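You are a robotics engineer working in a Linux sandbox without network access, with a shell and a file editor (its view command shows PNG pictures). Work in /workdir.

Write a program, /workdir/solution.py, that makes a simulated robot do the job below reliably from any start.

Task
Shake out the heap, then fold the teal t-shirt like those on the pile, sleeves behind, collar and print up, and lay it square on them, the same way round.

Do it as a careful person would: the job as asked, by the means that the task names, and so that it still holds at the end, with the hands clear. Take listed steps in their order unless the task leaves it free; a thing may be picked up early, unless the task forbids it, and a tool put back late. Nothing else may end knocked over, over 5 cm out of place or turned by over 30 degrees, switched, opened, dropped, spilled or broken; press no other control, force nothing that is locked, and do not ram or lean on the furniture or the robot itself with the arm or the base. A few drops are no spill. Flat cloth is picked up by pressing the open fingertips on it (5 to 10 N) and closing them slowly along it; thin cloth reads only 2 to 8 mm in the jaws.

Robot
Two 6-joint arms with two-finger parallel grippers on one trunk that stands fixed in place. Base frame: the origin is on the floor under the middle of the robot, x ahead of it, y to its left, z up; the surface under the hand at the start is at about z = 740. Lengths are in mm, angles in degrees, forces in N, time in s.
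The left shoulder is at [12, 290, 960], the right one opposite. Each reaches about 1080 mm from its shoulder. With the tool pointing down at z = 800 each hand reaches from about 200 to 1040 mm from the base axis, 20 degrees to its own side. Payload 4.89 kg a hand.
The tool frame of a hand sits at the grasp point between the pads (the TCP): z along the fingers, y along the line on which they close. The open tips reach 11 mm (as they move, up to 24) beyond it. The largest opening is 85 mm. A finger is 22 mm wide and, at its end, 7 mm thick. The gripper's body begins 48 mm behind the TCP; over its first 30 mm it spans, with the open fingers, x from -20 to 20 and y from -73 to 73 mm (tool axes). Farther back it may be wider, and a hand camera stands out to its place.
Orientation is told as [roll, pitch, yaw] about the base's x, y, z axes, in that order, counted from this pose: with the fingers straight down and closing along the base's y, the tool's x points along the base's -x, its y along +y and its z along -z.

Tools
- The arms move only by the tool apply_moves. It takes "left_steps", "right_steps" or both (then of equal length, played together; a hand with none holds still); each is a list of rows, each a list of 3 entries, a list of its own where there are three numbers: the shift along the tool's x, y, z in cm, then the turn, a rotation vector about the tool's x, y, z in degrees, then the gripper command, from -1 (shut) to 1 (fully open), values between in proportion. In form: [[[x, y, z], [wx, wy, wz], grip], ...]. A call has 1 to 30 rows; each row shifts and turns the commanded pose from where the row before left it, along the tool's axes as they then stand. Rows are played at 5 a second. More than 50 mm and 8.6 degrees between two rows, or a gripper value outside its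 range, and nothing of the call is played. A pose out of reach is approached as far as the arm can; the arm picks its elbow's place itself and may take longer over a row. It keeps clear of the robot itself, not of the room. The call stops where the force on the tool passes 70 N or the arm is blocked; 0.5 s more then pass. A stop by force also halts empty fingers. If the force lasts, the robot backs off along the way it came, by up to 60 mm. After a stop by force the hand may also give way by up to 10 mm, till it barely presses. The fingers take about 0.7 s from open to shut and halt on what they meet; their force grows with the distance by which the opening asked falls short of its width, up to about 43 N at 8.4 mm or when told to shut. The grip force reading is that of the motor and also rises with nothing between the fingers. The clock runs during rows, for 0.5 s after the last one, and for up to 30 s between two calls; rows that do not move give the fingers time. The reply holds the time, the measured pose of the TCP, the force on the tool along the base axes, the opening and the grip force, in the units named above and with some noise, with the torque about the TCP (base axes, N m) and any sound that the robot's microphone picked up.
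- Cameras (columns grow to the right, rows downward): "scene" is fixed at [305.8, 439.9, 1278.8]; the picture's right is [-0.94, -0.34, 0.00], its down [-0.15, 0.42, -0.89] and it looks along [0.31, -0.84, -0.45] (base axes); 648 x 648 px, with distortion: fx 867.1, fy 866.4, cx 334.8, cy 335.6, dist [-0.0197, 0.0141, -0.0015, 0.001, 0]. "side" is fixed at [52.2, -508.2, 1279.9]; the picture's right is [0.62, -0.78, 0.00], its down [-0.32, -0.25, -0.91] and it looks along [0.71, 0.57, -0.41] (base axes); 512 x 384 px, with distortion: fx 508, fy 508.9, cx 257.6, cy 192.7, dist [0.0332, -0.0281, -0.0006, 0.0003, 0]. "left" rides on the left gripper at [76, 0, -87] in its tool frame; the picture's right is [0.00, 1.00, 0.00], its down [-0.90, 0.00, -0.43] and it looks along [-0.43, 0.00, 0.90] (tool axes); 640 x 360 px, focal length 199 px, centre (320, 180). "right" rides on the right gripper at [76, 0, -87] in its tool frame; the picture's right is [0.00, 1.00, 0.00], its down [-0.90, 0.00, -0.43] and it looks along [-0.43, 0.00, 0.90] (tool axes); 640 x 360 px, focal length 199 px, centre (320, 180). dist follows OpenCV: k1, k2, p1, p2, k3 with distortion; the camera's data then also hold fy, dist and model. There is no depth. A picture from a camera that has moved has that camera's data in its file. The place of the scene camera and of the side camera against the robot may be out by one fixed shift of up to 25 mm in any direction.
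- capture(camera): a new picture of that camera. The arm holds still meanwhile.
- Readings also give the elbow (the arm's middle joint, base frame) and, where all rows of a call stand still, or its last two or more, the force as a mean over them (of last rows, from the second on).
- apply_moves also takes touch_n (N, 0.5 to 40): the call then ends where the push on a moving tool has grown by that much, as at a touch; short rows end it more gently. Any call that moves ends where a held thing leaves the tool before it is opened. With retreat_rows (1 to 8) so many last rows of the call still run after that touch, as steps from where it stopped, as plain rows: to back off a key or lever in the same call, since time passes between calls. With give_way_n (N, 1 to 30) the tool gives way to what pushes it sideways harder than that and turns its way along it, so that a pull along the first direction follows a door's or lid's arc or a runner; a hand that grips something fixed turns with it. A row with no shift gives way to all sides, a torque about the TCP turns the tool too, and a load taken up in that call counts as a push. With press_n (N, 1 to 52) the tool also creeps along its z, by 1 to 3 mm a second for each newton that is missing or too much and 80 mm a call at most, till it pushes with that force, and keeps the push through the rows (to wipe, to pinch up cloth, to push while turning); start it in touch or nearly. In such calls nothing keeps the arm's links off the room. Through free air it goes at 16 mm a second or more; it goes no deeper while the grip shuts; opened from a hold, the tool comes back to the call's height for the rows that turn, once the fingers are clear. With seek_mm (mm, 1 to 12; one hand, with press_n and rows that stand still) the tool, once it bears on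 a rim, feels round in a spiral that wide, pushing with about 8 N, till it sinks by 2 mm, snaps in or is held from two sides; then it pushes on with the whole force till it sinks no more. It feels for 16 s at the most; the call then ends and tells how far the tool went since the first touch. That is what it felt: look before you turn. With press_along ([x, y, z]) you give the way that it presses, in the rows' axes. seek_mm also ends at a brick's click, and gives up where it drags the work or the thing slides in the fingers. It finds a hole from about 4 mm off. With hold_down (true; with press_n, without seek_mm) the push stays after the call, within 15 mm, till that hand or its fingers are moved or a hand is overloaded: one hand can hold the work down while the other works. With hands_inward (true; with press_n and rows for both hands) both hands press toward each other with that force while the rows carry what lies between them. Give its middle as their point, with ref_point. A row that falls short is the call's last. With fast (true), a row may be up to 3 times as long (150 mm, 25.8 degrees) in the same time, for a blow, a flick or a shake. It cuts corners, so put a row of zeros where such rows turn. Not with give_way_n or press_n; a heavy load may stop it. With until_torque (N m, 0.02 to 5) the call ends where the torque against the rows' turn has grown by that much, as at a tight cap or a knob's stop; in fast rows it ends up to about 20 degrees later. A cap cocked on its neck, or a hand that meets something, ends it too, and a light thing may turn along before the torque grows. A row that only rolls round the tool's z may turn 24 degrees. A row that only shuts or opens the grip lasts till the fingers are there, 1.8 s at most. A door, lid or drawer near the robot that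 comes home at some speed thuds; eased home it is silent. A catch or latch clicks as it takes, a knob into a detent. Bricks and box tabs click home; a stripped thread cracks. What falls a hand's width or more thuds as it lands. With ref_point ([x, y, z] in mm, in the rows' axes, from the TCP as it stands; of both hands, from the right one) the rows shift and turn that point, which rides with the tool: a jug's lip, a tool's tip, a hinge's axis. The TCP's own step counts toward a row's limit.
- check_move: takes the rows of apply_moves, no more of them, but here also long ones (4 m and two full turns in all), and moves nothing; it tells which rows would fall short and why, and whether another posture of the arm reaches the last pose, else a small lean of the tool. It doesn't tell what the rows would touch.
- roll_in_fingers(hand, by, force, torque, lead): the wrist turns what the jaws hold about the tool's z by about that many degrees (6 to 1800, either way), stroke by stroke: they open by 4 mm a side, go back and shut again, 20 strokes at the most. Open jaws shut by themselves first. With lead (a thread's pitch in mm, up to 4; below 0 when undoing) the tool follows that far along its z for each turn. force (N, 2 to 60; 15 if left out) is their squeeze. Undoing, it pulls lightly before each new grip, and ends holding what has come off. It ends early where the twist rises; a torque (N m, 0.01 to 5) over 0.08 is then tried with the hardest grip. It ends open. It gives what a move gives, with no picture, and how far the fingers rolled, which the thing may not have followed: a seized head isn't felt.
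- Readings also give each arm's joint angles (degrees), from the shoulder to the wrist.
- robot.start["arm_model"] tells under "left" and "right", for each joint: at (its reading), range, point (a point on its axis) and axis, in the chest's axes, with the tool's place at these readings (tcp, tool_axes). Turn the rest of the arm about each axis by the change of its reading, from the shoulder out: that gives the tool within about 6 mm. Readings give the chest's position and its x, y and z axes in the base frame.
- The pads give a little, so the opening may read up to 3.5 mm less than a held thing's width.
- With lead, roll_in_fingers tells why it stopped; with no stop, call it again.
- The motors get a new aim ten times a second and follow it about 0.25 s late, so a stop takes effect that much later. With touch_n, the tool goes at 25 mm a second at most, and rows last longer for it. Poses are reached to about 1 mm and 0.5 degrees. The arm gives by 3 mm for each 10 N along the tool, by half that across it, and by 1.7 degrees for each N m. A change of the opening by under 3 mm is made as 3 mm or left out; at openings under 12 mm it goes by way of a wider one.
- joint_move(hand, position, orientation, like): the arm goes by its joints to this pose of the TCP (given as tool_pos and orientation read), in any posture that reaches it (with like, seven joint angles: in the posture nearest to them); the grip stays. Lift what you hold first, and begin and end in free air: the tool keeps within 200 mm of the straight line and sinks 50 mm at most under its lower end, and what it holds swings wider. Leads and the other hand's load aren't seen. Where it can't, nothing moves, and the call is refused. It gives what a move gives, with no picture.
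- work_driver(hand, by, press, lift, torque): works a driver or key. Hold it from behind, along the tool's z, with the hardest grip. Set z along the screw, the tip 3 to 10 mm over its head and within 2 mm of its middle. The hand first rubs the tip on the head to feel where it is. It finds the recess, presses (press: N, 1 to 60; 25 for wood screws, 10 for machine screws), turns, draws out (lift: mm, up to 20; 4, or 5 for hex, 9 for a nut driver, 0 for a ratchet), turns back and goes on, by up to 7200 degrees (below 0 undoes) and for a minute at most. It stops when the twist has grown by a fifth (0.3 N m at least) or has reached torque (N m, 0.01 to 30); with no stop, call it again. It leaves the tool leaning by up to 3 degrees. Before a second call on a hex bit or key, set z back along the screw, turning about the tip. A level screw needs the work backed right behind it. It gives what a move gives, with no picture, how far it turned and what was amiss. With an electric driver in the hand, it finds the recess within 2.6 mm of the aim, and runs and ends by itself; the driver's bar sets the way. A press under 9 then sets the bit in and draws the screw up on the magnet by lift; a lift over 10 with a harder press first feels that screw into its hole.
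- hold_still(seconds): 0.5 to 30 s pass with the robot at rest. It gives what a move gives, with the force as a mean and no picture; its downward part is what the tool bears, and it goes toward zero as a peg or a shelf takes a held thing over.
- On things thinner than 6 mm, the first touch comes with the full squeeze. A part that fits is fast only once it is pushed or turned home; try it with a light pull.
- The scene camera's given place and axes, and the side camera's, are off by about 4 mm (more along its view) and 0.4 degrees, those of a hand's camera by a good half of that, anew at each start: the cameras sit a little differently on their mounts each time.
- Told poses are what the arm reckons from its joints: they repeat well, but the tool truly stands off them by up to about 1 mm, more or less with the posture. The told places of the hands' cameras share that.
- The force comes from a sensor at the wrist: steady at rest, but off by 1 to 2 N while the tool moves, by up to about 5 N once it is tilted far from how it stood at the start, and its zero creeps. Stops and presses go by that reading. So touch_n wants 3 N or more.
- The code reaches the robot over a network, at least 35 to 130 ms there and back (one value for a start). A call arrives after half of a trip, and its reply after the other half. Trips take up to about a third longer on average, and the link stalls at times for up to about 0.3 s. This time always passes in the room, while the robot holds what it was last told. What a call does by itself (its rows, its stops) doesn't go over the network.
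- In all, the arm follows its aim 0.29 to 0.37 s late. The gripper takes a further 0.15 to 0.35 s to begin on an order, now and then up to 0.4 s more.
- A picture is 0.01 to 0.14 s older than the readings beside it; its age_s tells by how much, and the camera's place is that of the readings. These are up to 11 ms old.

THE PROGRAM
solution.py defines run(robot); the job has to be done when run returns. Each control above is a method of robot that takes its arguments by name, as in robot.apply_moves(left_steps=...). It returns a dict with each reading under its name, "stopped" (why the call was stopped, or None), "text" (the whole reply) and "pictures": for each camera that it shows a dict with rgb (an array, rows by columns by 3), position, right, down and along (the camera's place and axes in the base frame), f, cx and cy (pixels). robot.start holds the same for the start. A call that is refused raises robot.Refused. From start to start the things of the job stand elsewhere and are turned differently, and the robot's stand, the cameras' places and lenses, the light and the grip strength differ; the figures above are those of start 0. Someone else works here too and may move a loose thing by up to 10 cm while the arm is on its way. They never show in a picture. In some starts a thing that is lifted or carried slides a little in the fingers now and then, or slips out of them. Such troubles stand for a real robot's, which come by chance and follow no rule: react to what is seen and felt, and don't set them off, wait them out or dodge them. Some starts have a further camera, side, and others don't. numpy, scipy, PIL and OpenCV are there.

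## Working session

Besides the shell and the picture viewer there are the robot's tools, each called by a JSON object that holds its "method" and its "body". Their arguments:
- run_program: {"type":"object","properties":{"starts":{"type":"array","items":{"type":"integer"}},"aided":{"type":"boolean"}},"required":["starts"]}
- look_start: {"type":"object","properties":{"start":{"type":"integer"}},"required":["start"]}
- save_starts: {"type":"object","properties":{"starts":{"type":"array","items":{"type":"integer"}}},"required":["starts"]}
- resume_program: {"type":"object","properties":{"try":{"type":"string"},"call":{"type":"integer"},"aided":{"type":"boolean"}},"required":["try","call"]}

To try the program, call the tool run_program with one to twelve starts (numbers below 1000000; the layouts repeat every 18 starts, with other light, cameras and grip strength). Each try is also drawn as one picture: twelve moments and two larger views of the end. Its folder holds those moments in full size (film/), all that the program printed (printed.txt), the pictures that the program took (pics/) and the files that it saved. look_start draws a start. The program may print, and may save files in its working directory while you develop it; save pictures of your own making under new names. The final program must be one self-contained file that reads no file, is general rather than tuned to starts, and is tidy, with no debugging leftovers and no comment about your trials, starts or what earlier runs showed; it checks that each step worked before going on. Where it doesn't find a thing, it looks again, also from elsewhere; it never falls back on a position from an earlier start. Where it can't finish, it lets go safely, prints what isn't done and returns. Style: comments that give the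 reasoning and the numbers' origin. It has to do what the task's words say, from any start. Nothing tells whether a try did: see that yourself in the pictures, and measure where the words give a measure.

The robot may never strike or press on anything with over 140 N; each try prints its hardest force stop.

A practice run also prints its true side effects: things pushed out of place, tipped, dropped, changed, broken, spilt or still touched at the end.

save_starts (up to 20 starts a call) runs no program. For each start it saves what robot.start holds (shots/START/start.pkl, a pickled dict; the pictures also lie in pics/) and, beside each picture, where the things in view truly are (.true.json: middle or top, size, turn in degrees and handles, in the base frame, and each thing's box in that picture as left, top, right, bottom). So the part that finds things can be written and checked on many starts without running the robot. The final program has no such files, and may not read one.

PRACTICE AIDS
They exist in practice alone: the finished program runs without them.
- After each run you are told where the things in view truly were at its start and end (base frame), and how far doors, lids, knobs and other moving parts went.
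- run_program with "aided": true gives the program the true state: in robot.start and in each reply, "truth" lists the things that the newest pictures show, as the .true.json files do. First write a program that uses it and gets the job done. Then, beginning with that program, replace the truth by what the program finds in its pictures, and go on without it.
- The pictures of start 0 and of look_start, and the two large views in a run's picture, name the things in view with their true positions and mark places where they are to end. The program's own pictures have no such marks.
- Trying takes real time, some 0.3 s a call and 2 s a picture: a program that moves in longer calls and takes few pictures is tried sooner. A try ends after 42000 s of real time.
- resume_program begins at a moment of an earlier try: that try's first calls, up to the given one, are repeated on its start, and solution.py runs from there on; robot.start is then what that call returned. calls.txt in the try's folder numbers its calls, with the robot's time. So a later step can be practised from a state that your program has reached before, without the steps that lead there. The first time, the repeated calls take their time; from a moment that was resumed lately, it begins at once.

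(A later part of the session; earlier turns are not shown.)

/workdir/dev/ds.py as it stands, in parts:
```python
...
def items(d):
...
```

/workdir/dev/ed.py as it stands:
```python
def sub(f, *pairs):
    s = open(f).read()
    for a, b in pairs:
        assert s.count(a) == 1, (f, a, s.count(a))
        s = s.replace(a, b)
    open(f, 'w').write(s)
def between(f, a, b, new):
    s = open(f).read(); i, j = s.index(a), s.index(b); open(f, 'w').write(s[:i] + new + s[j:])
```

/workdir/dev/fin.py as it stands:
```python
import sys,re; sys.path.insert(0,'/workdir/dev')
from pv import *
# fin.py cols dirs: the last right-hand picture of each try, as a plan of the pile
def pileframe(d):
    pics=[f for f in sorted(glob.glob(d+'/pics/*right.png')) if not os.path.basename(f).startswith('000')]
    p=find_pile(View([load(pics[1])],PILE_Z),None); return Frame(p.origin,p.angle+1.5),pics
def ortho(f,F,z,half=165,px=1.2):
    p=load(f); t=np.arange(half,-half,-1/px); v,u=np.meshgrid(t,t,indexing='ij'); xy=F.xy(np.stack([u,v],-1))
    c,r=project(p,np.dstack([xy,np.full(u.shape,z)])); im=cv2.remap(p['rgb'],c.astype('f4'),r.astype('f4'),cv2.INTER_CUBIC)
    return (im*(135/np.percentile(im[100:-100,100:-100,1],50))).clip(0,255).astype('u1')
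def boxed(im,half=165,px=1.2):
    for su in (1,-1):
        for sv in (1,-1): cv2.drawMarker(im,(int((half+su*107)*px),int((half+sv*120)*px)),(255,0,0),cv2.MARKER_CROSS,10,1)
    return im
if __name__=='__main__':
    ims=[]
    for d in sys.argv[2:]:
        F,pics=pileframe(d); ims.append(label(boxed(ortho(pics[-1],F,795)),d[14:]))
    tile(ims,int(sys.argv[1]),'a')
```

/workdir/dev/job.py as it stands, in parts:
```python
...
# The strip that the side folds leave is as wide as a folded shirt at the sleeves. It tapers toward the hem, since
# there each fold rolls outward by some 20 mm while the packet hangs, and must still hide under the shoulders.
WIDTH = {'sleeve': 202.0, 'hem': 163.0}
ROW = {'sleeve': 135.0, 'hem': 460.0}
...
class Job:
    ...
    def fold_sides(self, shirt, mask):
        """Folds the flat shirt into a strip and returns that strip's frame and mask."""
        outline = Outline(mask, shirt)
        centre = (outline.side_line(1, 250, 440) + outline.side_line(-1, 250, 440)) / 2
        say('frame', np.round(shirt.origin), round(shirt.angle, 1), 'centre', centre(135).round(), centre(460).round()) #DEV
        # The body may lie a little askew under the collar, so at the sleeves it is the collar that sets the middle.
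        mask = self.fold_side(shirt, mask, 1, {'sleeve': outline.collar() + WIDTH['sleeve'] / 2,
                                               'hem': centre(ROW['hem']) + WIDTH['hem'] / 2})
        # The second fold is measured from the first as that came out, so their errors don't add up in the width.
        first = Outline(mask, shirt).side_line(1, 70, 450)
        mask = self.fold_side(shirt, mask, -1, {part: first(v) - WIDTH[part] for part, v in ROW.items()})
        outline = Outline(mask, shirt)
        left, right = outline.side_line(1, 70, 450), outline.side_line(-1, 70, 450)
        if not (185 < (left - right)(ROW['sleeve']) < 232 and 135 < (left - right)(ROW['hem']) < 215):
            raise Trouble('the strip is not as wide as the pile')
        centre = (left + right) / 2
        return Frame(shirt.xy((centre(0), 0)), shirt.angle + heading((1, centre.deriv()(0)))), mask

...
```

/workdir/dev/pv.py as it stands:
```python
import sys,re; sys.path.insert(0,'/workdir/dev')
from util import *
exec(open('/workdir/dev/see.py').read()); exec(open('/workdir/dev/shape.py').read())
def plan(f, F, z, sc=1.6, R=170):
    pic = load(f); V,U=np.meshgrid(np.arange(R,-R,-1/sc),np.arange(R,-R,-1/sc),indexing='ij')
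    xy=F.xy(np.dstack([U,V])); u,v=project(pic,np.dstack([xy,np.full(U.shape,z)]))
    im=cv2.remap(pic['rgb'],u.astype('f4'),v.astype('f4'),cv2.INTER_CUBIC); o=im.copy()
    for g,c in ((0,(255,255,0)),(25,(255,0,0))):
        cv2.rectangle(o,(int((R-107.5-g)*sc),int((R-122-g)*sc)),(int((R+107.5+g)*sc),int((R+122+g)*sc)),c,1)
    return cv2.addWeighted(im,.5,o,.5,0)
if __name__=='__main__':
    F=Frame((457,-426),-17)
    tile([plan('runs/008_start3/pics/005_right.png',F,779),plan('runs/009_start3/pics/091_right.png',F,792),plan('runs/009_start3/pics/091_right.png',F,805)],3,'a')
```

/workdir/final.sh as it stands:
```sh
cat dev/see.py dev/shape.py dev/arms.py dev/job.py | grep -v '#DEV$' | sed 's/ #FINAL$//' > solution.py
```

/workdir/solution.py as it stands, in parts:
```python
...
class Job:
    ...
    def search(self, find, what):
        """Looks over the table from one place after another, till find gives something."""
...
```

View /workdir/view/a.png

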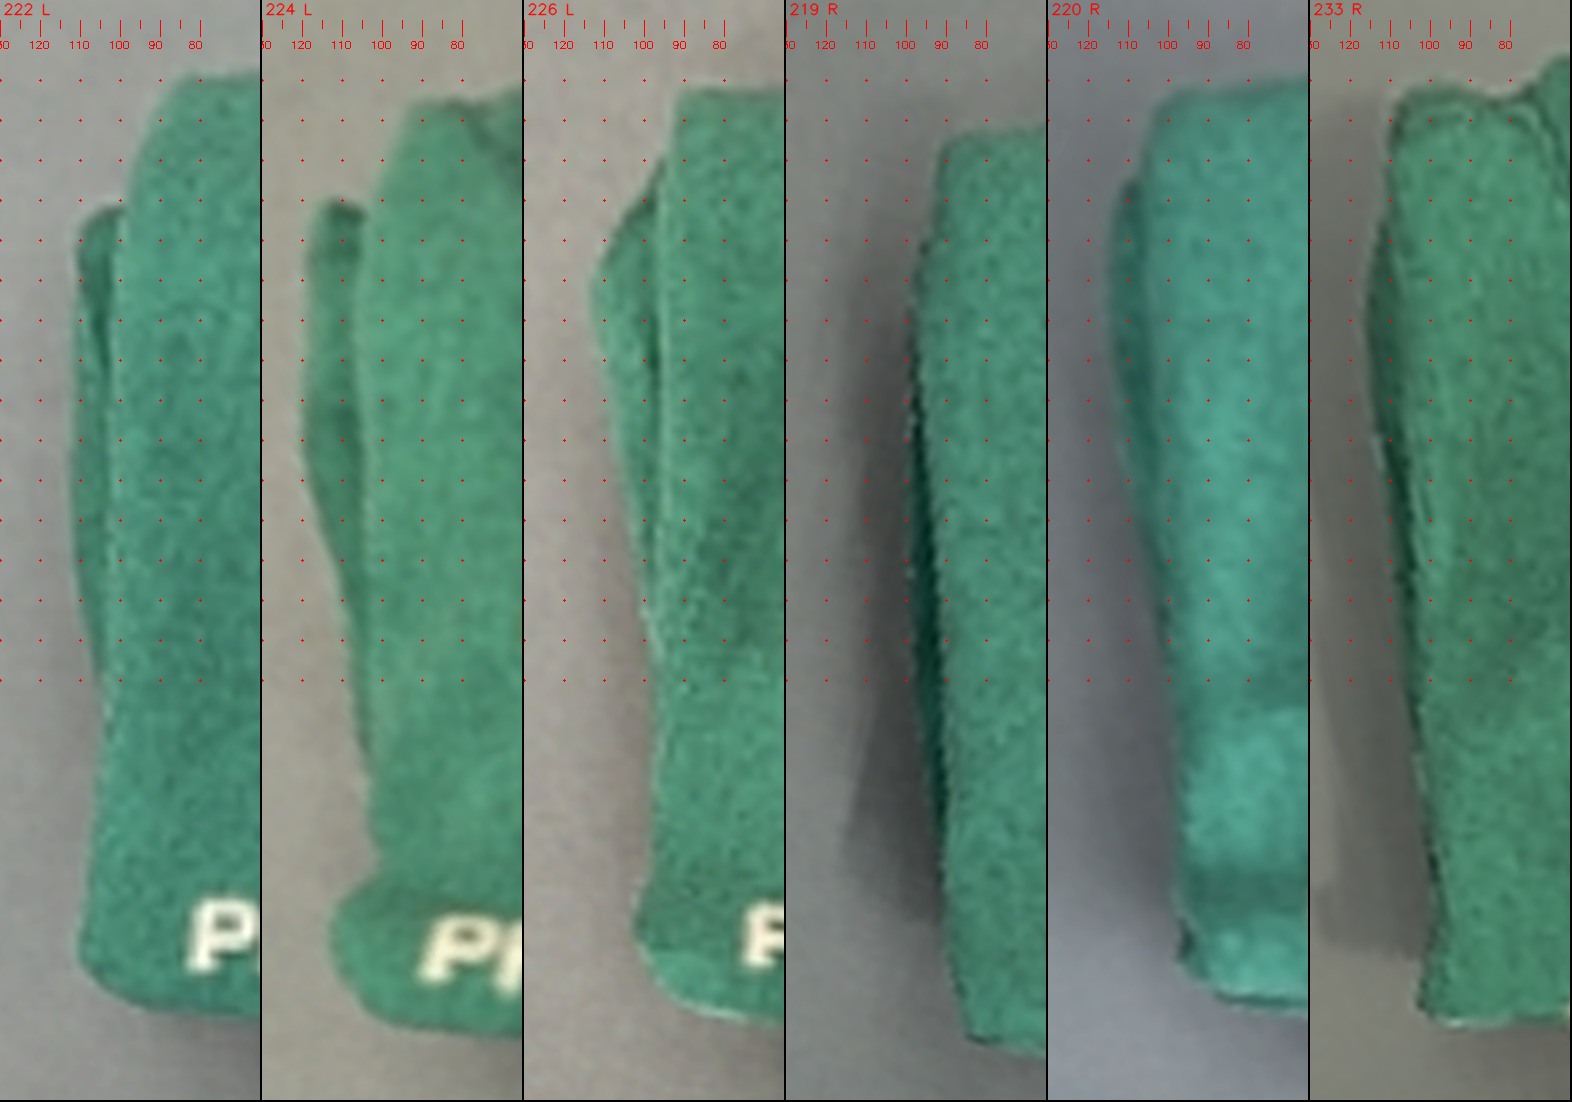

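```bash
cd /workdir; for n in 015 016 021 022 023 026 029; do d=$(ls -d runs/${n}_* | head -1); echo $n $(grep -h "^WIDTH" $d/solution.py); done; cat > dev/hm.py <<'E'
import sys,re,ast,numpy as np
rows=[]
for d in sys.argv[1:]:
    try: L=open(d+'/log.txt').read().split('\n')
    except: continue
    e=[i for i,l in enumerate(L) if l.startswith('end')]
    if not e: continue
    L=L[:e[0]]; last=lambda p,hi=None:[i for i,l in enumerate(L[:hi]) if l.startswith(p)][-1]
    def C(i):
        for l in L[i::-1]:
            m=re.search(r'\[\[\[.*\]\]',l)
            if m: return np.array(ast.literal_eval(m.group(0))[0],float)
    s,p=last('side -1'),last('packet')
    try: Ls,Rs=[ast.literal_eval(x) for x in re.search(r'L(\[.*?\]) R(\[.*?\])',L[s]).groups()]; w=Ls[-1]-Rs[-1]
    except: continue
    m=re.search(r'pile \[\s*(-?[\d.]+)\s+(-?[\d.]+)\s*\] (-?[\d.]+)',L[last('pile [')]); x,y,a=map(float,m.groups()); lf=np.array([-np.sin(np.radians(a)),np.cos(np.radians(a))])
    cs,cp,ce=C(s),C(p),C(len(L)-1); fin=(ce[:2,:2]-(x,y))@lf
    mid=[i for i in range(p,len(L)) if L[i].startswith('  pic')]; ch=C(mid[0]) if mid else ce
    rows.append([int(d[5:8]),w,cs[0,1]-cs[1,1],cp[0,1]-cp[1,1],(ch[0,:2]-ch[1,:2])@lf,fin[0]-fin[1],*fin])
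R=np.array(rows); print('batch n | hem width, corner gap: strip packet hanging end | end uL uR')
for b in np.unique(R[:,0]): r=R[R[:,0]==b,1:]; print(int(b),len(r),r.mean(0).round(),r.std(0).round())
r=R[R[:,0]>=21]
for k,n in ((1,'width'),(2,'strip gap'),(3,'packet gap')): print(n,'slope',np.polyfit(r[:,k],r[:,5],1).round(2),'corr',np.corrcoef(r[:,k],r[:,5])[0,1].round(2))
E
python3 dev/hm.py runs/01[56]_* runs/02[1239]_*
```

```text
015 WIDTH = {'sleeve': 212.0, 'hem': 186.0}
016 WIDTH = {'sleeve': 212.0, 'hem': 186.0}
021 WIDTH = {'sleeve': 212.0, 'hem': 186.0}
022 WIDTH = {'sleeve': 210.0, 'hem': 166.0}
023 WIDTH = {'sleeve': 207.0, 'hem': 168.0}
026 WIDTH = {'sleeve': 207.0, 'hem': 168.0}
029 WIDTH = {'sleeve': 202.0, 'hem': 163.0}
batch n | hem width, corner gap: strip packet hanging end | end uL uR
15 10 [188.  74.  65. 105. 124.  64. -60.] [ 4. 10.  8. 26. 34. 22. 16.]
16 12 [189.  76.  71. 121. 132.  71. -61.] [ 5. 18. 17. 22. 24. 22. 18.]
21 11 [190.  78.  74. 124. 133.  78. -55.] [ 3. 17. 18. 17. 16. 26. 15.]
22 11 [169.  49.  34. 105. 114.  48. -66.] [ 8. 16. 21. 23. 28. 11. 20.]
23 2 [174.  72.  40. 108. 112.  54. -58.] [ 2.  8.  3. 26. 22.  6. 16.]
29 8 [170.  65.  50. 102. 110.  53. -56.] [ 6. 12. 21. 31. 33. 19. 23.]
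width slope [ 0.41 45.95] corr 0.17
strip gap slope [ 0.42 92.48] corr 0.3
packet gap slope [  0.37 100.01] corr 0.35
```

```bash
cd /workdir/dev; cp job.py bak4/job_033.py; python3 - <<'E'
from ed import *
sub('job.py',("'hem': 163.0}","'hem': 148.0}"),("135 < (left - right)(ROW['hem']) < 215","120 < (left - right)(ROW['hem']) < 205"),
("rolls outward by some 20 mm while","rolls outward by up to 30 mm while"))
E
cd ..; sh final.sh; python3 dev/lint.py; cp solution.py dev/final_034.py; diff dev/final_033.py solution.py
```

```text
1066 lines
555,556c555,556
< # there each fold rolls outward by some 20 mm while the packet hangs, and must still hide under the shoulders.
< WIDTH = {'sleeve': 202.0, 'hem': 163.0}
---
> # there each fold rolls outward by up to 30 mm while the packet hangs, and must still hide under the shoulders.
> WIDTH = {'sleeve': 202.0, 'hem': 148.0}
912c912
<         if not (185 < (left - right)(ROW['sleeve']) < 232 and 135 < (left - right)(ROW['hem']) < 215):
---
>         if not (185 < (left - right)(ROW['sleeve']) < 232 and 120 < (left - right)(ROW['hem']) < 205):
```

{"method": "run_program", "body": {"starts": [234,235,236,238,240,241,242,243,244,246,250,251]}}

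```text
start 234: the program ran to its end; ended at 187 s after 91 calls; force stops 0; side effects: none; picture: runs/034_start234/film.png
truly, at the start (base frame, mm): teal t-shirt middle [637.0, -92.0, 775.0], its own corners (two of the hem, then the upper outer ends) [[684.0, -137.0, 741.0], [620.0, -110.0, 741.0], [603.0, 9.0, 741.0], [662.0, -54.0, 741.0]], the middle of its top edge [651.0, -68.0, 816.0], 17% lying open; folded teal t-shirt middle [506.0, -430.0, 771.0], turned -80.0 degrees; folded teal t-shirt middle [517.0, -418.0, 750.0], turned -83.0 degrees
truly, at the end (base frame, mm): teal t-shirt middle [494.0, -422.0, 796.0], its own corners (two of the hem, then the upper outer ends) [[594.0, -368.0, 797.0], [613.0, -436.0, 794.0], [535.0, -481.0, 797.0], [501.0, -360.0, 791.0]], the middle of its top edge [612.0, -394.0, 792.0], 25% lying open; folded teal t-shirt middle [506.0, -430.0, 771.0], turned -80.0 degrees; folded teal t-shirt middle [517.0, -418.0, 750.0], turned -83.0 degrees
Done: the shirt lies folded on the pile.

start 235: the program ran to its end; ended at 154 s after 80 calls; force stops 0; side effects: none; picture: runs/034_start235/film.png
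truly, at the start (base frame, mm): teal t-shirt middle [505.0, 48.0, 775.0], its own corners (two of the hem, then the upper outer ends) [[516.0, -16.0, 741.0], [481.0, 44.0, 741.0], [536.0, 150.0, 741.0], [547.0, 64.0, 741.0]], the middle of its top edge [529.0, 60.0, 816.0], 17% lying open; folded teal t-shirt middle [428.0, -237.0, 771.0], turned -68.0 degrees; folded teal t-shirt middle [437.0, -227.0, 750.0], turned -71.0 degrees
truly, at the end (base frame, mm): teal t-shirt middle [419.0, -245.0, 796.0], its own corners (two of the hem, then the upper outer ends) [[505.0, -170.0, 783.0], [540.0, -256.0, 785.0], [484.0, -277.0, 792.0], [437.0, -174.0, 800.0]], the middle of its top edge [529.0, -195.0, 783.0], 27% lying open; folded teal t-shirt middle [428.0, -237.0, 771.0], turned -68.0 degrees; folded teal t-shirt middle [437.0, -227.0, 750.0], turned -71.0 degrees
Done: the shirt lies folded on the pile.

start 236: the program ran to its end; ended at 153 s after 80 calls; force stops 0; side effects: none; picture: runs/034_start236/film.png
truly, at the start (base frame, mm): teal t-shirt middle [544.0, -22.0, 775.0], its own corners (two of the hem, then the upper outer ends) [[576.0, -79.0, 741.0], [523.0, -34.0, 741.0], [541.0, 84.0, 741.0], [579.0, 7.0, 741.0]], the middle of its top edge [564.0, -3.0, 816.0], 17% lying open; folded teal t-shirt middle [474.0, -446.0, 771.0], turned -76.0 degrees; folded teal t-shirt middle [484.0, -433.0, 750.0], turned -79.0 degrees
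truly, at the end (base frame, mm): teal t-shirt middle [462.0, -444.0, 796.0], its own corners (two of the hem, then the upper outer ends) [[568.0, -401.0, 789.0], [582.0, -470.0, 790.0], [511.0, -482.0, 791.0], [460.0, -376.0, 795.0]], the middle of its top edge [580.0, -409.0, 784.0], 25% lying open; folded teal t-shirt middle [474.0, -446.0, 771.0], turned -76.0 degrees; folded teal t-shirt middle [484.0, -433.0, 750.0], turned -79.0 degrees
Done: the shirt lies folded on the pile.

start 238: the program ran to its end; ended at 158 s after 80 calls; force stops 0; side effects: none; picture: runs/034_start238/film.png
truly, at the start (base frame, mm): teal t-shirt middle [745.0, -224.0, 775.0], its own corners (two of the hem, then the upper outer ends) [[771.0, -284.0, 741.0], [723.0, -234.0, 741.0], [753.0, -118.0, 741.0], [783.0, -199.0, 741.0]], the middle of its top edge [766.0, -208.0, 816.0], 17% lying open; folded teal t-shirt middle [663.0, -522.0, 771.0], turned -80.0 degrees; folded teal t-shirt middle [675.0, -510.0, 750.0], turned -82.0 degrees
truly, at the end (base frame, mm): teal t-shirt middle [662.0, -521.0, 798.0], its own corners (two of the hem, then the upper outer ends) [[759.0, -458.0, 786.0], [762.0, -563.0, 790.0], [703.0, -563.0, 811.0], [688.0, -470.0, 808.0]], the middle of its top edge [780.0, -499.0, 781.0], 26% lying open; folded teal t-shirt middle [663.0, -522.0, 771.0], turned -80.0 degrees; folded teal t-shirt middle [675.0, -510.0, 750.0], turned -82.0 degrees
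Done: the shirt lies folded on the pile.

start 240: the program ran to its end; ended at 150 s after 80 calls; force stops 0; side effects: none; picture: runs/034_start240/film.png
truly, at the start (base frame, mm): teal t-shirt middle [664.0, 0.0, 775.0], its own corners (two of the hem, then the upper outer ends) [[681.0, -62.0, 741.0], [640.0, -6.0, 741.0], [685.0, 105.0, 741.0], [704.0, 21.0, 741.0]], the middle of its top edge [687.0, 14.0, 816.0], 17% lying open; folded teal t-shirt middle [499.0, -291.0, 771.0], turned -89.0 degrees; folded teal t-shirt middle [508.0, -287.0, 750.0], turned -92.0 degrees
truly, at the end (base frame, mm): teal t-shirt middle [490.0, -292.0, 796.0], its own corners (two of the hem, then the upper outer ends) [[599.0, -259.0, 789.0], [605.0, -364.0, 788.0], [532.0, -343.0, 791.0], [549.0, -289.0, 794.0]], the middle of its top edge [605.0, -296.0, 789.0], 27% lying open; folded teal t-shirt middle [499.0, -291.0, 771.0], turned -89.0 degrees; folded teal t-shirt middle [508.0, -287.0, 750.0], turned -92.0 degrees
Done: the shirt lies folded on the pile.

start 241: the program ran to its end; ended at 157 s after 80 calls; force stops 0; side effects: none; picture: runs/034_start241/film.png
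truly, at the start (base frame, mm): teal t-shirt middle [509.0, 85.0, 775.0], its own corners (two of the hem, then the upper outer ends) [[530.0, 23.0, 741.0], [486.0, 77.0, 741.0], [524.0, 190.0, 741.0], [548.0, 107.0, 741.0]], the middle of its top edge [531.0, 100.0, 816.0], 17% lying open; folded teal t-shirt middle [525.0, -284.0, 771.0], turned -105.0 degrees; folded teal t-shirt middle [535.0, -285.0, 750.0], turned -108.0 degrees
truly, at the end (base frame, mm): teal t-shirt middle [518.0, -281.0, 796.0], its own corners (two of the hem, then the upper outer ends) [[635.0, -274.0, 787.0], [609.0, -341.0, 800.0], [527.0, -349.0, 799.0], [556.0, -256.0, 790.0]], the middle of its top edge [635.0, -304.0, 785.0], 26% lying open; folded teal t-shirt middle [525.0, -284.0, 771.0], turned -105.0 degrees; folded teal t-shirt middle [535.0, -285.0, 750.0], turned -108.0 degrees
Done: the shirt lies folded on the pile.

start 242: the program ran to its end; ended at 159 s after 80 calls; force stops 0; side effects: none; picture: runs/034_start242/film.png
truly, at the start (base frame, mm): teal t-shirt middle [428.0, 117.0, 775.0], its own corners (two of the hem, then the upper outer ends) [[425.0, 52.0, 741.0], [403.0, 119.0, 741.0], [481.0, 210.0, 741.0], [473.0, 124.0, 741.0]], the middle of its top edge [454.0, 123.0, 816.0], 17% lying open; folded teal t-shirt middle [438.0, -255.0, 771.0], turned -112.0 degrees; folded teal t-shirt middle [448.0, -252.0, 750.0], turned -114.0 degrees
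truly, at the end (base frame, mm): teal t-shirt middle [432.0, -253.0, 795.0], its own corners (two of the hem, then the upper outer ends) [[549.0, -255.0, 790.0], [522.0, -329.0, 789.0], [435.0, -334.0, 791.0], [493.0, -223.0, 794.0]], the middle of its top edge [544.0, -297.0, 783.0], 26% lying open; folded teal t-shirt middle [438.0, -255.0, 771.0], turned -112.0 degrees; folded teal t-shirt middle [448.0, -252.0, 750.0], turned -114.0 degrees
Done: the shirt lies folded on the pile.

start 243: the program ran to its end; ended at 156 s after 80 calls; force stops 0; side effects: none; picture: runs/034_start243/film.png
truly, at the start (base frame, mm): teal t-shirt middle [534.0, 88.0, 775.0], its own corners (two of the hem, then the upper outer ends) [[580.0, 43.0, 741.0], [517.0, 71.0, 741.0], [501.0, 190.0, 741.0], [559.0, 126.0, 741.0]], the middle of its top edge [547.0, 112.0, 816.0], 17% lying open; folded teal t-shirt middle [478.0, -337.0, 771.0], turned -73.0 degrees; folded teal t-shirt middle [487.0, -324.0, 750.0], turned -76.0 degrees
truly, at the end (base frame, mm): teal t-shirt middle [473.0, -336.0, 795.0], its own corners (two of the hem, then the upper outer ends) [[560.0, -273.0, 786.0], [583.0, -332.0, 790.0], [524.0, -387.0, 800.0], [484.0, -270.0, 791.0]], the middle of its top edge [594.0, -301.0, 778.0], 27% lying open; folded teal t-shirt middle [478.0, -337.0, 771.0], turned -73.0 degrees; folded teal t-shirt middle [487.0, -324.0, 750.0], turned -76.0 degrees
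Done: the shirt lies folded on the pile.

start 244: the program ran to its end; ended at 154 s after 80 calls; force stops 0; side effects: none; picture: runs/034_start244/film.png
truly, at the start (base frame, mm): teal t-shirt middle [584.0, 129.0, 775.0], its own corners (two of the hem, then the upper outer ends) [[629.0, 81.0, 741.0], [567.0, 112.0, 741.0], [556.0, 231.0, 741.0], [611.0, 166.0, 741.0]], the middle of its top edge [599.0, 152.0, 816.0], 17% lying open; folded teal t-shirt middle [500.0, -312.0, 771.0], turned -87.0 degrees; folded teal t-shirt middle [510.0, -305.0, 750.0], turned -89.0 degrees
truly, at the end (base frame, mm): teal t-shirt middle [494.0, -311.0, 795.0], its own corners (two of the hem, then the upper outer ends) [[594.0, -264.0, 789.0], [604.0, -363.0, 793.0], [531.0, -371.0, 790.0], [518.0, -264.0, 791.0]], the middle of its top edge [619.0, -313.0, 781.0], 27% lying open; folded teal t-shirt middle [500.0, -312.0, 771.0], turned -87.0 degrees; folded teal t-shirt middle [510.0, -305.0, 750.0], turned -89.0 degrees
Done: the shirt lies folded on the pile.

start 246: the program ran to its end; ended at 160 s after 80 calls; force stops 0; side effects: none; picture: runs/034_start246/film.png
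truly, at the start (base frame, mm): teal t-shirt middle [601.0, -35.0, 775.0], its own corners (two of the hem, then the upper outer ends) [[617.0, -98.0, 741.0], [578.0, -41.0, 741.0], [625.0, 68.0, 741.0], [642.0, -16.0, 741.0]], the middle of its top edge [625.0, -22.0, 816.0], 17% lying open; folded teal t-shirt middle [563.0, -320.0, 771.0], turned -93.0 degrees; folded teal t-shirt middle [572.0, -320.0, 750.0], turned -96.0 degrees
truly, at the end (base frame, mm): teal t-shirt middle [552.0, -320.0, 795.0], its own corners (two of the hem, then the upper outer ends) [[662.0, -275.0, 789.0], [655.0, -368.0, 791.0], [593.0, -384.0, 800.0], [593.0, -272.0, 791.0]], the middle of its top edge [671.0, -332.0, 783.0], 27% lying open; folded teal t-shirt middle [563.0, -320.0, 771.0], turned -93.0 degrees; folded teal t-shirt middle [572.0, -320.0, 750.0], turned -96.0 degrees
Done: the shirt lies folded on the pile.

start 250: the program ran to its end; ended at 163 s after 80 calls; force stops 0; side effects: none; picture: runs/034_start250/film.png
truly, at the start (base frame, mm): teal t-shirt middle [605.0, 70.0, 775.0], its own corners (two of the hem, then the upper outer ends) [[610.0, 5.0, 741.0], [580.0, 68.0, 741.0], [646.0, 168.0, 741.0], [649.0, 82.0, 741.0]], the middle of its top edge [630.0, 79.0, 816.0], 17% lying open; folded teal t-shirt middle [565.0, -291.0, 771.0], turned -60.0 degrees; folded teal t-shirt middle [571.0, -283.0, 750.0], turned -63.0 degrees
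truly, at the end (base frame, mm): teal t-shirt middle [555.0, -290.0, 795.0], its own corners (two of the hem, then the upper outer ends) [[632.0, -206.0, 786.0], [677.0, -284.0, 788.0], [608.0, -323.0, 790.0], [547.0, -250.0, 804.0]], the middle of its top edge [658.0, -220.0, 783.0], 28% lying open; folded teal t-shirt middle [565.0, -291.0, 771.0], turned -60.0 degrees; folded teal t-shirt middle [571.0, -283.0, 750.0], turned -63.0 degrees
Done: the shirt lies folded on the pile.

start 251: the program ran to its end; ended at 153 s after 80 calls; force stops 0; side effects: none; picture: runs/034_start251/film.png
truly, at the start (base frame, mm): teal t-shirt middle [731.0, 17.0, 775.0], its own corners (two of the hem, then the upper outer ends) [[744.0, -47.0, 741.0], [707.0, 13.0, 741.0], [761.0, 119.0, 741.0], [773.0, 34.0, 741.0]], the middle of its top edge [755.0, 29.0, 816.0], 17% lying open; folded teal t-shirt middle [666.0, -290.0, 771.0], turned -82.0 degrees; folded teal t-shirt middle [678.0, -279.0, 750.0], turned -85.0 degrees
truly, at the end (base frame, mm): teal t-shirt middle [655.0, -294.0, 796.0], its own corners (two of the hem, then the upper outer ends) [[764.0, -262.0, 788.0], [763.0, -308.0, 789.0], [700.0, -343.0, 798.0], [677.0, -324.0, 801.0]], the middle of its top edge [771.0, -280.0, 784.0], 26% lying open; folded teal t-shirt middle [666.0, -290.0, 771.0], turned -82.0 degrees; folded teal t-shirt middle [678.0, -279.0, 750.0], turned -85.0 degrees
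Done: the shirt lies folded on the pile.
```

```bash
cd /workdir; cmp solution.py runs/034_start234/solution.py && echo same; python3 dev/fl.py runs/034_*; python3 - <<'E'
import numpy as np
T={234:((494,-422),(612,-394),(506,-430),-80),235:((419,-245),(529,-195),(428,-237),-68),236:((462,-444),(580,-409),(474,-446),-76),238:((662,-521),(780,-499),(663,-522),-80),240:((490,-292),(605,-296),(499,-291),-89),241:((518,-281),(635,-304),(525,-284),-105),242:((432,-253),(544,-297),(438,-255),-112),243:((473,-336),(594,-301),(478,-337),-73),244:((494,-311),(619,-313),(500,-312),-87),246:((552,-320),(671,-332),(563,-320),-93),250:((555,-290),(658,-220),(565,-291),-60),251:((655,-294),(771,-280),(666,-290),-82)}
for k,(m,n,p,a) in T.items():
    h=np.radians(a+90); A=np.array([[-np.sin(h),np.cos(h)],[np.cos(h),np.sin(h)]])
    print(k,'middle uv',(A@(np.subtract(m,p))).round(),'neck uv vs pile',(A@np.subtract(n,p)).round(),'vs packet',(A@np.subtract(n,m))[0].round())
E
python3 dev/fin.py 4 runs/034_*
```

```text
same
034_start234 115 off [11. -7.] shift 0.45 out 0.29 crease 0.75 | u 117 -95 v 115 -122 size [212. 237.]  
034_start235 103 off [-0. -7.] shift 0.41 out 0.19 crease 0.90 | u 98 -109 v 109 -128 size [206. 237.]  
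034_start238 103 off [-1.  8.] shift 0.31 out 0.39 crease 0.54 | u 100 -104 v 112 -116 size [204. 228.]  
034_start240 100 off [-1. -9.] shift 0.37 out 0.22 crease 0.71 | u 104 -110 v 112 -125 size [215. 236.]  
034_start241 102 off [ 8. -2.] shift 0.31 out 0.00 crease 1.03 | u 108 -97 v 110 -120 size [205. 231.]  
034_start242 102 off [ 6. -0.] shift 0.26 out 0.09 crease 0.51 | u 102 -101 v 113 -119 size [203. 232.]  
034_start243 101 off [5. 5.] shift 0.21 out 0.39 crease 0.76 | u 102 -96 v 116 -119 size [198. 235.]  
034_start244 102 off [3. 5.] shift 0.20 out 0.35 crease 0.92 | u 102 -105 v 112 -118 size [207. 231.]  
034_start246 101 off [-0. -4.] shift 0.28 out 0.18 crease 0.79 | u 101 -104 v 106 -125 size [205. 231.]  
034_start250 104 off [14.  1.] shift 0.55 out 0.61 crease 0.47 | u 110 -103 v 115 -124 size [212. 238.]  
234 middle uv [ 10. -10.] neck uv vs pile [ 17. 111.] vs packet 7.0
235 middle uv [ -4. -11.] neck uv vs pile [  1. 109.] vs packet 5.0
236 middle uv [  5. -11.] neck uv vs pile [ 10. 112.] vs packet 5.0
238 middle uv [ 1. -1.] neck uv vs pile [  2. 119.] vs packet 1.0
240 middle uv [-1. -9.] neck uv vs pile [ -7. 106.] vs packet -6.0
241 middle uv [ 1. -8.] neck uv vs pile [  9. 111.] vs packet 8.0
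242 middle uv [-0. -6.] neck uv vs pile [  1. 114.] vs packet 1.0
243 middle uv [ 2. -4.] neck uv vs pile [  1. 121.] vs packet -2.0
244 middle uv [ 1. -6.] neck uv vs pile [ -7. 119.] vs packet -9.0
246 middle uv [ -1. -11.] neck uv vs pile [ -6. 108.] vs packet -6.0
250 middle uv [ 6. -8.] neck uv vs pile [ 15. 116.] vs packet 9.0
251 middle uv [ -2. -11.] neck uv vs pile [ -5. 105.] vs packet -2.0
```

View /workdir/view/a.png

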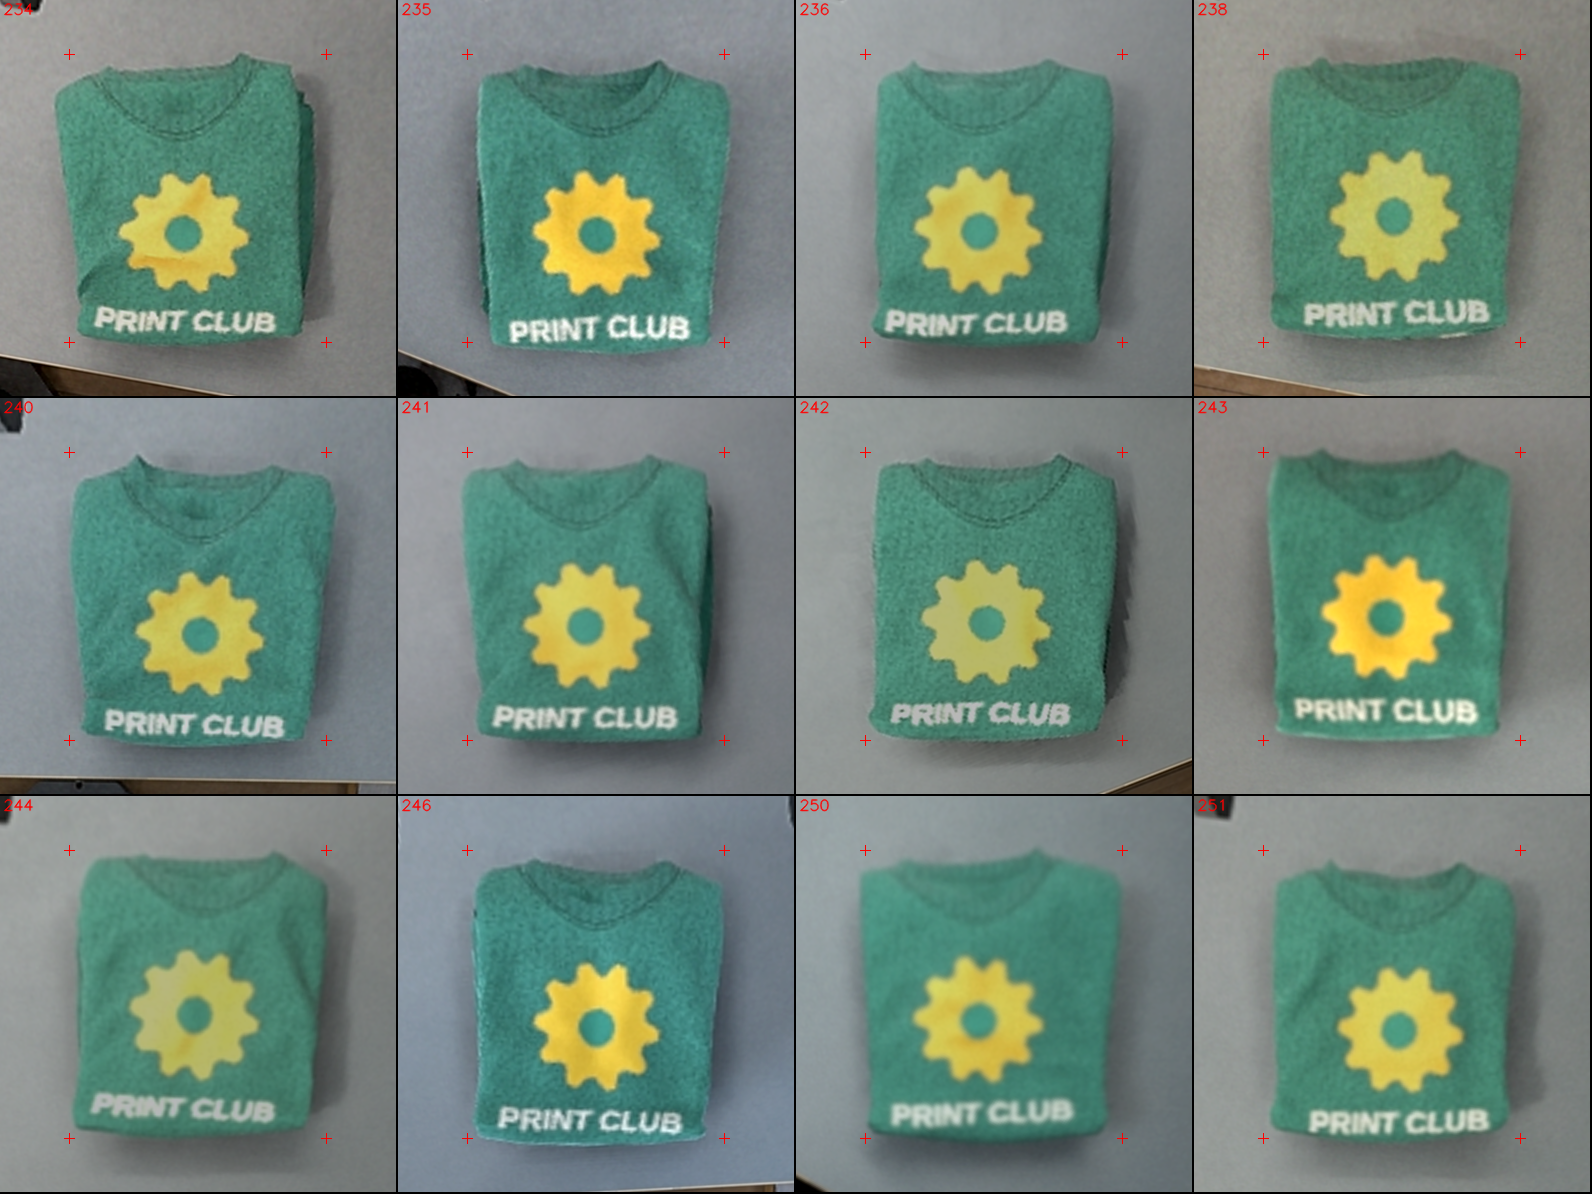

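```bash
cd /workdir && cmp solution.py dev/final_034.py && echo same && wc -l solution.py && ls && ls dev && ls -d */034* 2>/dev/null; cat dev/fl.py
```

```text
same
1066 solution.py
chk.sh
dev
final.sh
mk.sh
pics
runs
shots
solution.py
start0
view
arms.py
bak4
base.py
cr.py
cr2.py
cs.py
dry.py
ds.py
ds2.py
ds3.py
e1.py
e2.py
e3.py
e4.py
e5.py
e6.py
ed.py
ev.py
ev2.py
fake.py
fake2.py
fake3.py
fake4.py
fake5.py
fin.py
final_026.py
final_030.py
final_032.py
final_033.py
final_034.py
fl.py
fv.py
gal.py
gal2.py
gal3.py
gal4.py
gal5.py
hm.py
hm2.py
hv.py
job.py
job0.py
job1.py
job2.py
job3.py
kin.py
lint.py
log.py
m.py
mont.py
mv.py
nk.py
nk2.py
old
ortho0.py
p1.py
pv.py
r1.py
r2.py
rv.py
scene.py
see.py
seq.py
shape.py
sq.py
sq2.py
sq3.py
st.py
st2.py
sum.sh
t1.py
t10.py
t11.py
t2.py
t3.py
t4.py
t5.py
t6.py
t7.py
t8.py
t9.py
tab.py
tr.py
tr2.py
tv.py
util.py
var.py
x.py
yl.py
z.py
zoom.py
zz.py
runs/034_start234
runs/034_start235
runs/034_start236
runs/034_start238
runs/034_start240
runs/034_start241
runs/034_start242
runs/034_start243
runs/034_start244
runs/034_start246
runs/034_start250
runs/034_start251
from fin import *
HALF = np.array([107.0, 118.0])
def cloth_on(f,F,z):
    v=View([load(f)],z); return v,ndimage.binary_propagation(filled(F.xy(FOLDED.corners))&v.cloth,mask=v.cloth)
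def lays(d):
    F,pics=pileframe(d); out=[]; over=[]
    for f in pics:
        p=json.load(open(f[:-4]+'.json')); n=int(os.path.basename(f)[:3])
        if np.linalg.norm(p['position'][:2]-F.origin)<160 and 1100<p['position'][2]<1230 and p['along'][2]<-.9 and abs(p['right'][1])>.99: over.append((n,f,p['position'][2]))
    bare=None
    for i,(n,f,z) in enumerate(over):
        if n<12 or z<1160: continue
        v,c=cloth_on(f,F,PILE_Z+20)
        if area(c)<41000: bare=c; continue
        if bare is None: continue
        extra=[g for m,g,zz in over[i+1:i+3] if zz<1160]
        out.append((n,f,v,c,bare,extra))
    return F,out
if __name__=='__main__':
  for d in sys.argv[1:]:
    pile,L=lays(d)
    var=re.sub(r"[{}':,]","",open(d+'/log.txt').readline().strip())[7:70] if os.path.exists(d+'/log.txt') else ''
    for n,f,view,cloth,bare,extra in L:
        g=view.gears()
        if not g: print(d[5:],n,'no gear'); continue
        gear=g[0]; off,outside=pile.uv(gear)-(0,95-HALF[1]),pile.uv(GRID[cloth&~grow(bare,3)])
        shift=max(*abs(off),(abs(outside)-HALF).max(initial=0)); so=(abs(outside-off)-HALF).max(initial=0)
        cr=view.creasing(filled(Frame(gear,pile.angle).xy([(85,-60),(85,65),(-85,65),(-85,-60)])))
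        uv=pile.uv(GRID[cloth]); s=''
        if len(extra)==2:
            R=[pile.uv(GRID[cloth_on(e,pile,788)[1]]) for e in extra]; s=f'true u {R[1][:,0].max():.0f} {R[0][:,0].min():.0f} w {R[1][:,0].max()-R[0][:,0].min():.0f}'
        print(d[5:],n,f"off {off.round()} shift {shift/25:.2f} out {so/15:.2f} crease {cr/.032:.2f} | u {uv[:,0].max():.0f} {uv[:,0].min():.0f} v {uv[:,1].max():.0f} {uv[:,1].min():.0f} size {np.ptp(uv,axis=0).round()}",s,var)
```

```bash
cd /workdir && for s in 234 236 251; do echo == $s; ls runs/034_start$s runs/034_start$s/pics | tr '\n' ' '; echo; cat runs/034_start$s/printed.txt; done; echo; cut -c1-150 runs/034_start234/calls.txt
```

```text
== 234
runs/034_start234: calls.txt film film.png pics printed.txt solution.py  runs/034_start234/pics: 000_left.json 000_left.png 000_right.json 000_right.png 000_scene.json 000_scene.png 000_side.json 000_side.png 002_left.json 002_left.png 003_right.json 003_right.png 005_right.json 005_right.png 009_right.json 009_right.png 020_left.json 020_left.png 030_left.json 030_left.png 031_right.json 031_right.png 045_left.json 045_left.png 046_right.json 046_right.png 060_left.json 060_left.png 061_right.json 061_right.png 076_left.json 076_left.png 077_right.json 077_right.png 090_left.json 090_left.png 091_right.json 091_right.png 099_right.json 099_right.png 101_right.json 101_right.png 103_left.json 103_left.png 104_right.json 104_right.png 115_right.json 115_right.png 
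Done: the shirt lies folded on the pile.
== 236
runs/034_start236: calls.txt film film.png pics printed.txt solution.py  runs/034_start236/pics: 000_left.json 000_left.png 000_right.json 000_right.png 000_scene.json 000_scene.png 000_side.json 000_side.png 002_left.json 002_left.png 003_right.json 003_right.png 005_right.json 005_right.png 009_right.json 009_right.png 019_left.json 019_left.png 030_left.json 030_left.png 031_right.json 031_right.png 044_left.json 044_left.png 045_right.json 045_right.png 061_left.json 061_left.png 062_right.json 062_right.png 076_left.json 076_left.png 077_right.json 077_right.png 085_right.json 085_right.png 087_right.json 087_right.png 089_left.json 089_left.png 090_right.json 090_right.png 102_right.json 102_right.png 
Done: the shirt lies folded on the pile.
== 251
runs/034_start251: calls.txt film film.png pics printed.txt solution.py  runs/034_start251/pics: 000_left.json 000_left.png 000_right.json 000_right.png 000_scene.json 000_scene.png 000_side.json 000_side.png 002_left.json 002_left.png 003_right.json 003_right.png 005_right.json 005_right.png 009_right.json 009_right.png 019_left.json 019_left.png 030_left.json 030_left.png 031_right.json 031_right.png 044_left.json 044_left.png 045_right.json 045_right.png 061_left.json 061_left.png 062_right.json 062_right.png 076_left.json 076_left.png 077_right.json 077_right.png 085_right.json 085_right.png 087_right.json 087_right.png 089_left.json 089_left.png 090_right.json 090_right.png 101_right.json 101_right.png 
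Done: the shirt lies folded on the pile.

1 1.5 s apply_moves
2 1.6 s capture
3 1.8 s capture
4 3.5 s apply_moves
5 3.6 s capture
6 6.1 s apply_moves
7 7.7 s apply_moves
8 7.8 s capture
9 9.8 s apply_moves
10 13.0 s apply_moves
11 16.0 s apply_moves
12 18.4 s apply_moves
13 20.8 s apply_moves
14 25.0 s apply_moves
15 26.9 s apply_moves
16 27.1 s capture
17 29.4 s apply_moves
18 35.6 s apply_moves
19 38.0 s apply_moves
20 40.5 s apply_moves
21 43.9 s apply_moves
22 45.4 s apply_moves
23 47.2 s apply_moves
24 47.3 s capture
25 47.5 s capture
26 49.9 s apply_moves
27 56.1 s apply_moves
28 58.9 s apply_moves
29 60.9 s apply_moves
30 62.9 s apply_moves
31 66.1 s apply_moves
32 67.5 s apply_moves
33 69.6 s apply_moves
34 71.2 s apply_moves
35 71.3 s capture
36 71.5 s capture
37 74.1 s apply_moves
38 78.7 s apply_moves
39 81.8 s apply_moves
40 83.8 s apply_moves
41 85.8 s apply_moves
42 89.0 s apply_moves
43 90.4 s apply_moves
44 93.0 s apply_moves
45 95.5 s apply_moves
46 95.6 s capture
47 95.8 s capture
48 98.5 s apply_moves
49 101.2 s apply_moves
50 103.2 s apply_moves
51 104.6 s apply_moves
52 106.8 s apply_moves
53 108.6 s apply_moves
54 114.8 s apply_moves
55 117.9 s apply_moves
56 120.5 s apply_moves
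57 122.2 s apply_moves
58 122.3 s capture
59 122.4 s capture
60 125.1 s apply_moves
61 127.8 s apply_moves
62 133.9 s apply_moves
63 135.3 s apply_moves
64 137.3 s apply_moves
65 139.1 s apply_moves
66 145.3 s apply_moves
67 147.6 s apply_moves
68 150.3 s apply_moves
69 151.9 s apply_moves
70 152.0 s capture
71 152.2 s capture
72 154.9 s apply_moves
73 157.1 s apply_moves
74 160.7 s apply_moves
75 163.1 s apply_moves
76 165.1 s apply_moves
77 165.2 s capture
78 166.3 s apply_moves
79 166.4 s capture
80 168.1 s apply_moves
81 168.2 s capture
82 168.4 s capture
83 170.9 s apply_moves
84 173.5 s apply_moves
85 175.5 s apply_moves
86 179.3 s apply_moves
87 181.7 s apply_moves
88 183.1 s apply_moves
89 184.4 s apply_moves
90 187.3 s apply_moves
91 187.4 s capture
```

```bash
cd /workdir && cat dev/fin.py; cut -c1-150 runs/034_start235/calls.txt
```

```text
import sys,re; sys.path.insert(0,'/workdir/dev')
from pv import *
# fin.py cols dirs: the last right-hand picture of each try, as a plan of the pile
def pileframe(d):
    pics=[f for f in sorted(glob.glob(d+'/pics/*right.png')) if not os.path.basename(f).startswith('000')]
    p=find_pile(View([load(pics[1])],PILE_Z),None); return Frame(p.origin,p.angle+1.5),pics
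def ortho(f,F,z,half=165,px=1.2):
    p=load(f); t=np.arange(half,-half,-1/px); v,u=np.meshgrid(t,t,indexing='ij'); xy=F.xy(np.stack([u,v],-1))
    c,r=project(p,np.dstack([xy,np.full(u.shape,z)])); im=cv2.remap(p['rgb'],c.astype('f4'),r.astype('f4'),cv2.INTER_CUBIC)
    return (im*(135/np.percentile(im[100:-100,100:-100,1],50))).clip(0,255).astype('u1')
def boxed(im,half=165,px=1.2):
    for su in (1,-1):
        for sv in (1,-1): cv2.drawMarker(im,(int((half+su*107)*px),int((half+sv*120)*px)),(255,0,0),cv2.MARKER_CROSS,10,1)
    return im
if __name__=='__main__':
    ims=[]
    for d in sys.argv[2:]:
        F,pics=pileframe(d); ims.append(label(boxed(ortho(pics[-1],F,795)),d[14:]))
    tile(ims,int(sys.argv[1]),'a')
1 1.4 s apply_moves
2 1.5 s capture
3 1.6 s capture
4 3.1 s apply_moves
5 3.1 s capture
6 5.4 s apply_moves
7 7.6 s apply_moves
8 7.6 s capture
9 9.6 s apply_moves
10 13.2 s apply_moves
11 16.3 s apply_moves
12 18.5 s apply_moves
13 20.4 s apply_moves
14 24.6 s apply_moves
15 27.1 s apply_moves
16 27.2 s capture
17 30.3 s apply_moves
18 33.2 s apply_moves
19 35.6 s apply_moves
20 37.9 s apply_moves
21 41.3 s apply_moves
22 42.6 s apply_moves
23 44.4 s apply_moves
24 44.5 s capture
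25 44.5 s capture
26 46.9 s apply_moves
27 49.1 s apply_moves
28 51.8 s apply_moves
29 53.7 s apply_moves
30 55.6 s apply_moves
31 59.0 s apply_moves
32 60.3 s apply_moves
33 62.8 s apply_moves
34 65.3 s apply_moves
35 65.3 s capture
36 65.4 s capture
37 67.2 s apply_moves
38 68.9 s apply_moves
39 74.9 s apply_moves
40 76.4 s apply_moves
41 79.2 s apply_moves
42 81.8 s apply_moves
43 87.9 s apply_moves
44 90.8 s apply_moves
45 93.3 s apply_moves
46 95.0 s apply_moves
47 95.0 s capture
48 95.0 s capture
49 97.5 s apply_moves
50 100.1 s apply_moves
51 102.0 s apply_moves
52 103.5 s apply_moves
53 105.5 s apply_moves
54 108.0 s apply_moves
55 109.9 s apply_moves
56 112.9 s apply_moves
57 115.4 s apply_moves
58 117.3 s apply_moves
59 117.4 s capture
60 117.4 s capture
61 119.9 s apply_moves
62 121.8 s apply_moves
63 125.3 s apply_moves
64 127.9 s apply_moves
65 130.5 s apply_moves
66 130.5 s capture
67 131.5 s apply_moves
68 131.6 s capture
69 133.8 s apply_moves
70 133.9 s capture
71 133.9 s capture
72 137.3 s apply_moves
73 139.5 s apply_moves
74 142.3 s apply_moves
75 145.8 s apply_moves
76 148.0 s apply_moves
77 149.9 s apply_moves
78 151.9 s apply_moves
79 153.9 s apply_moves
80 154.0 s capture
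```

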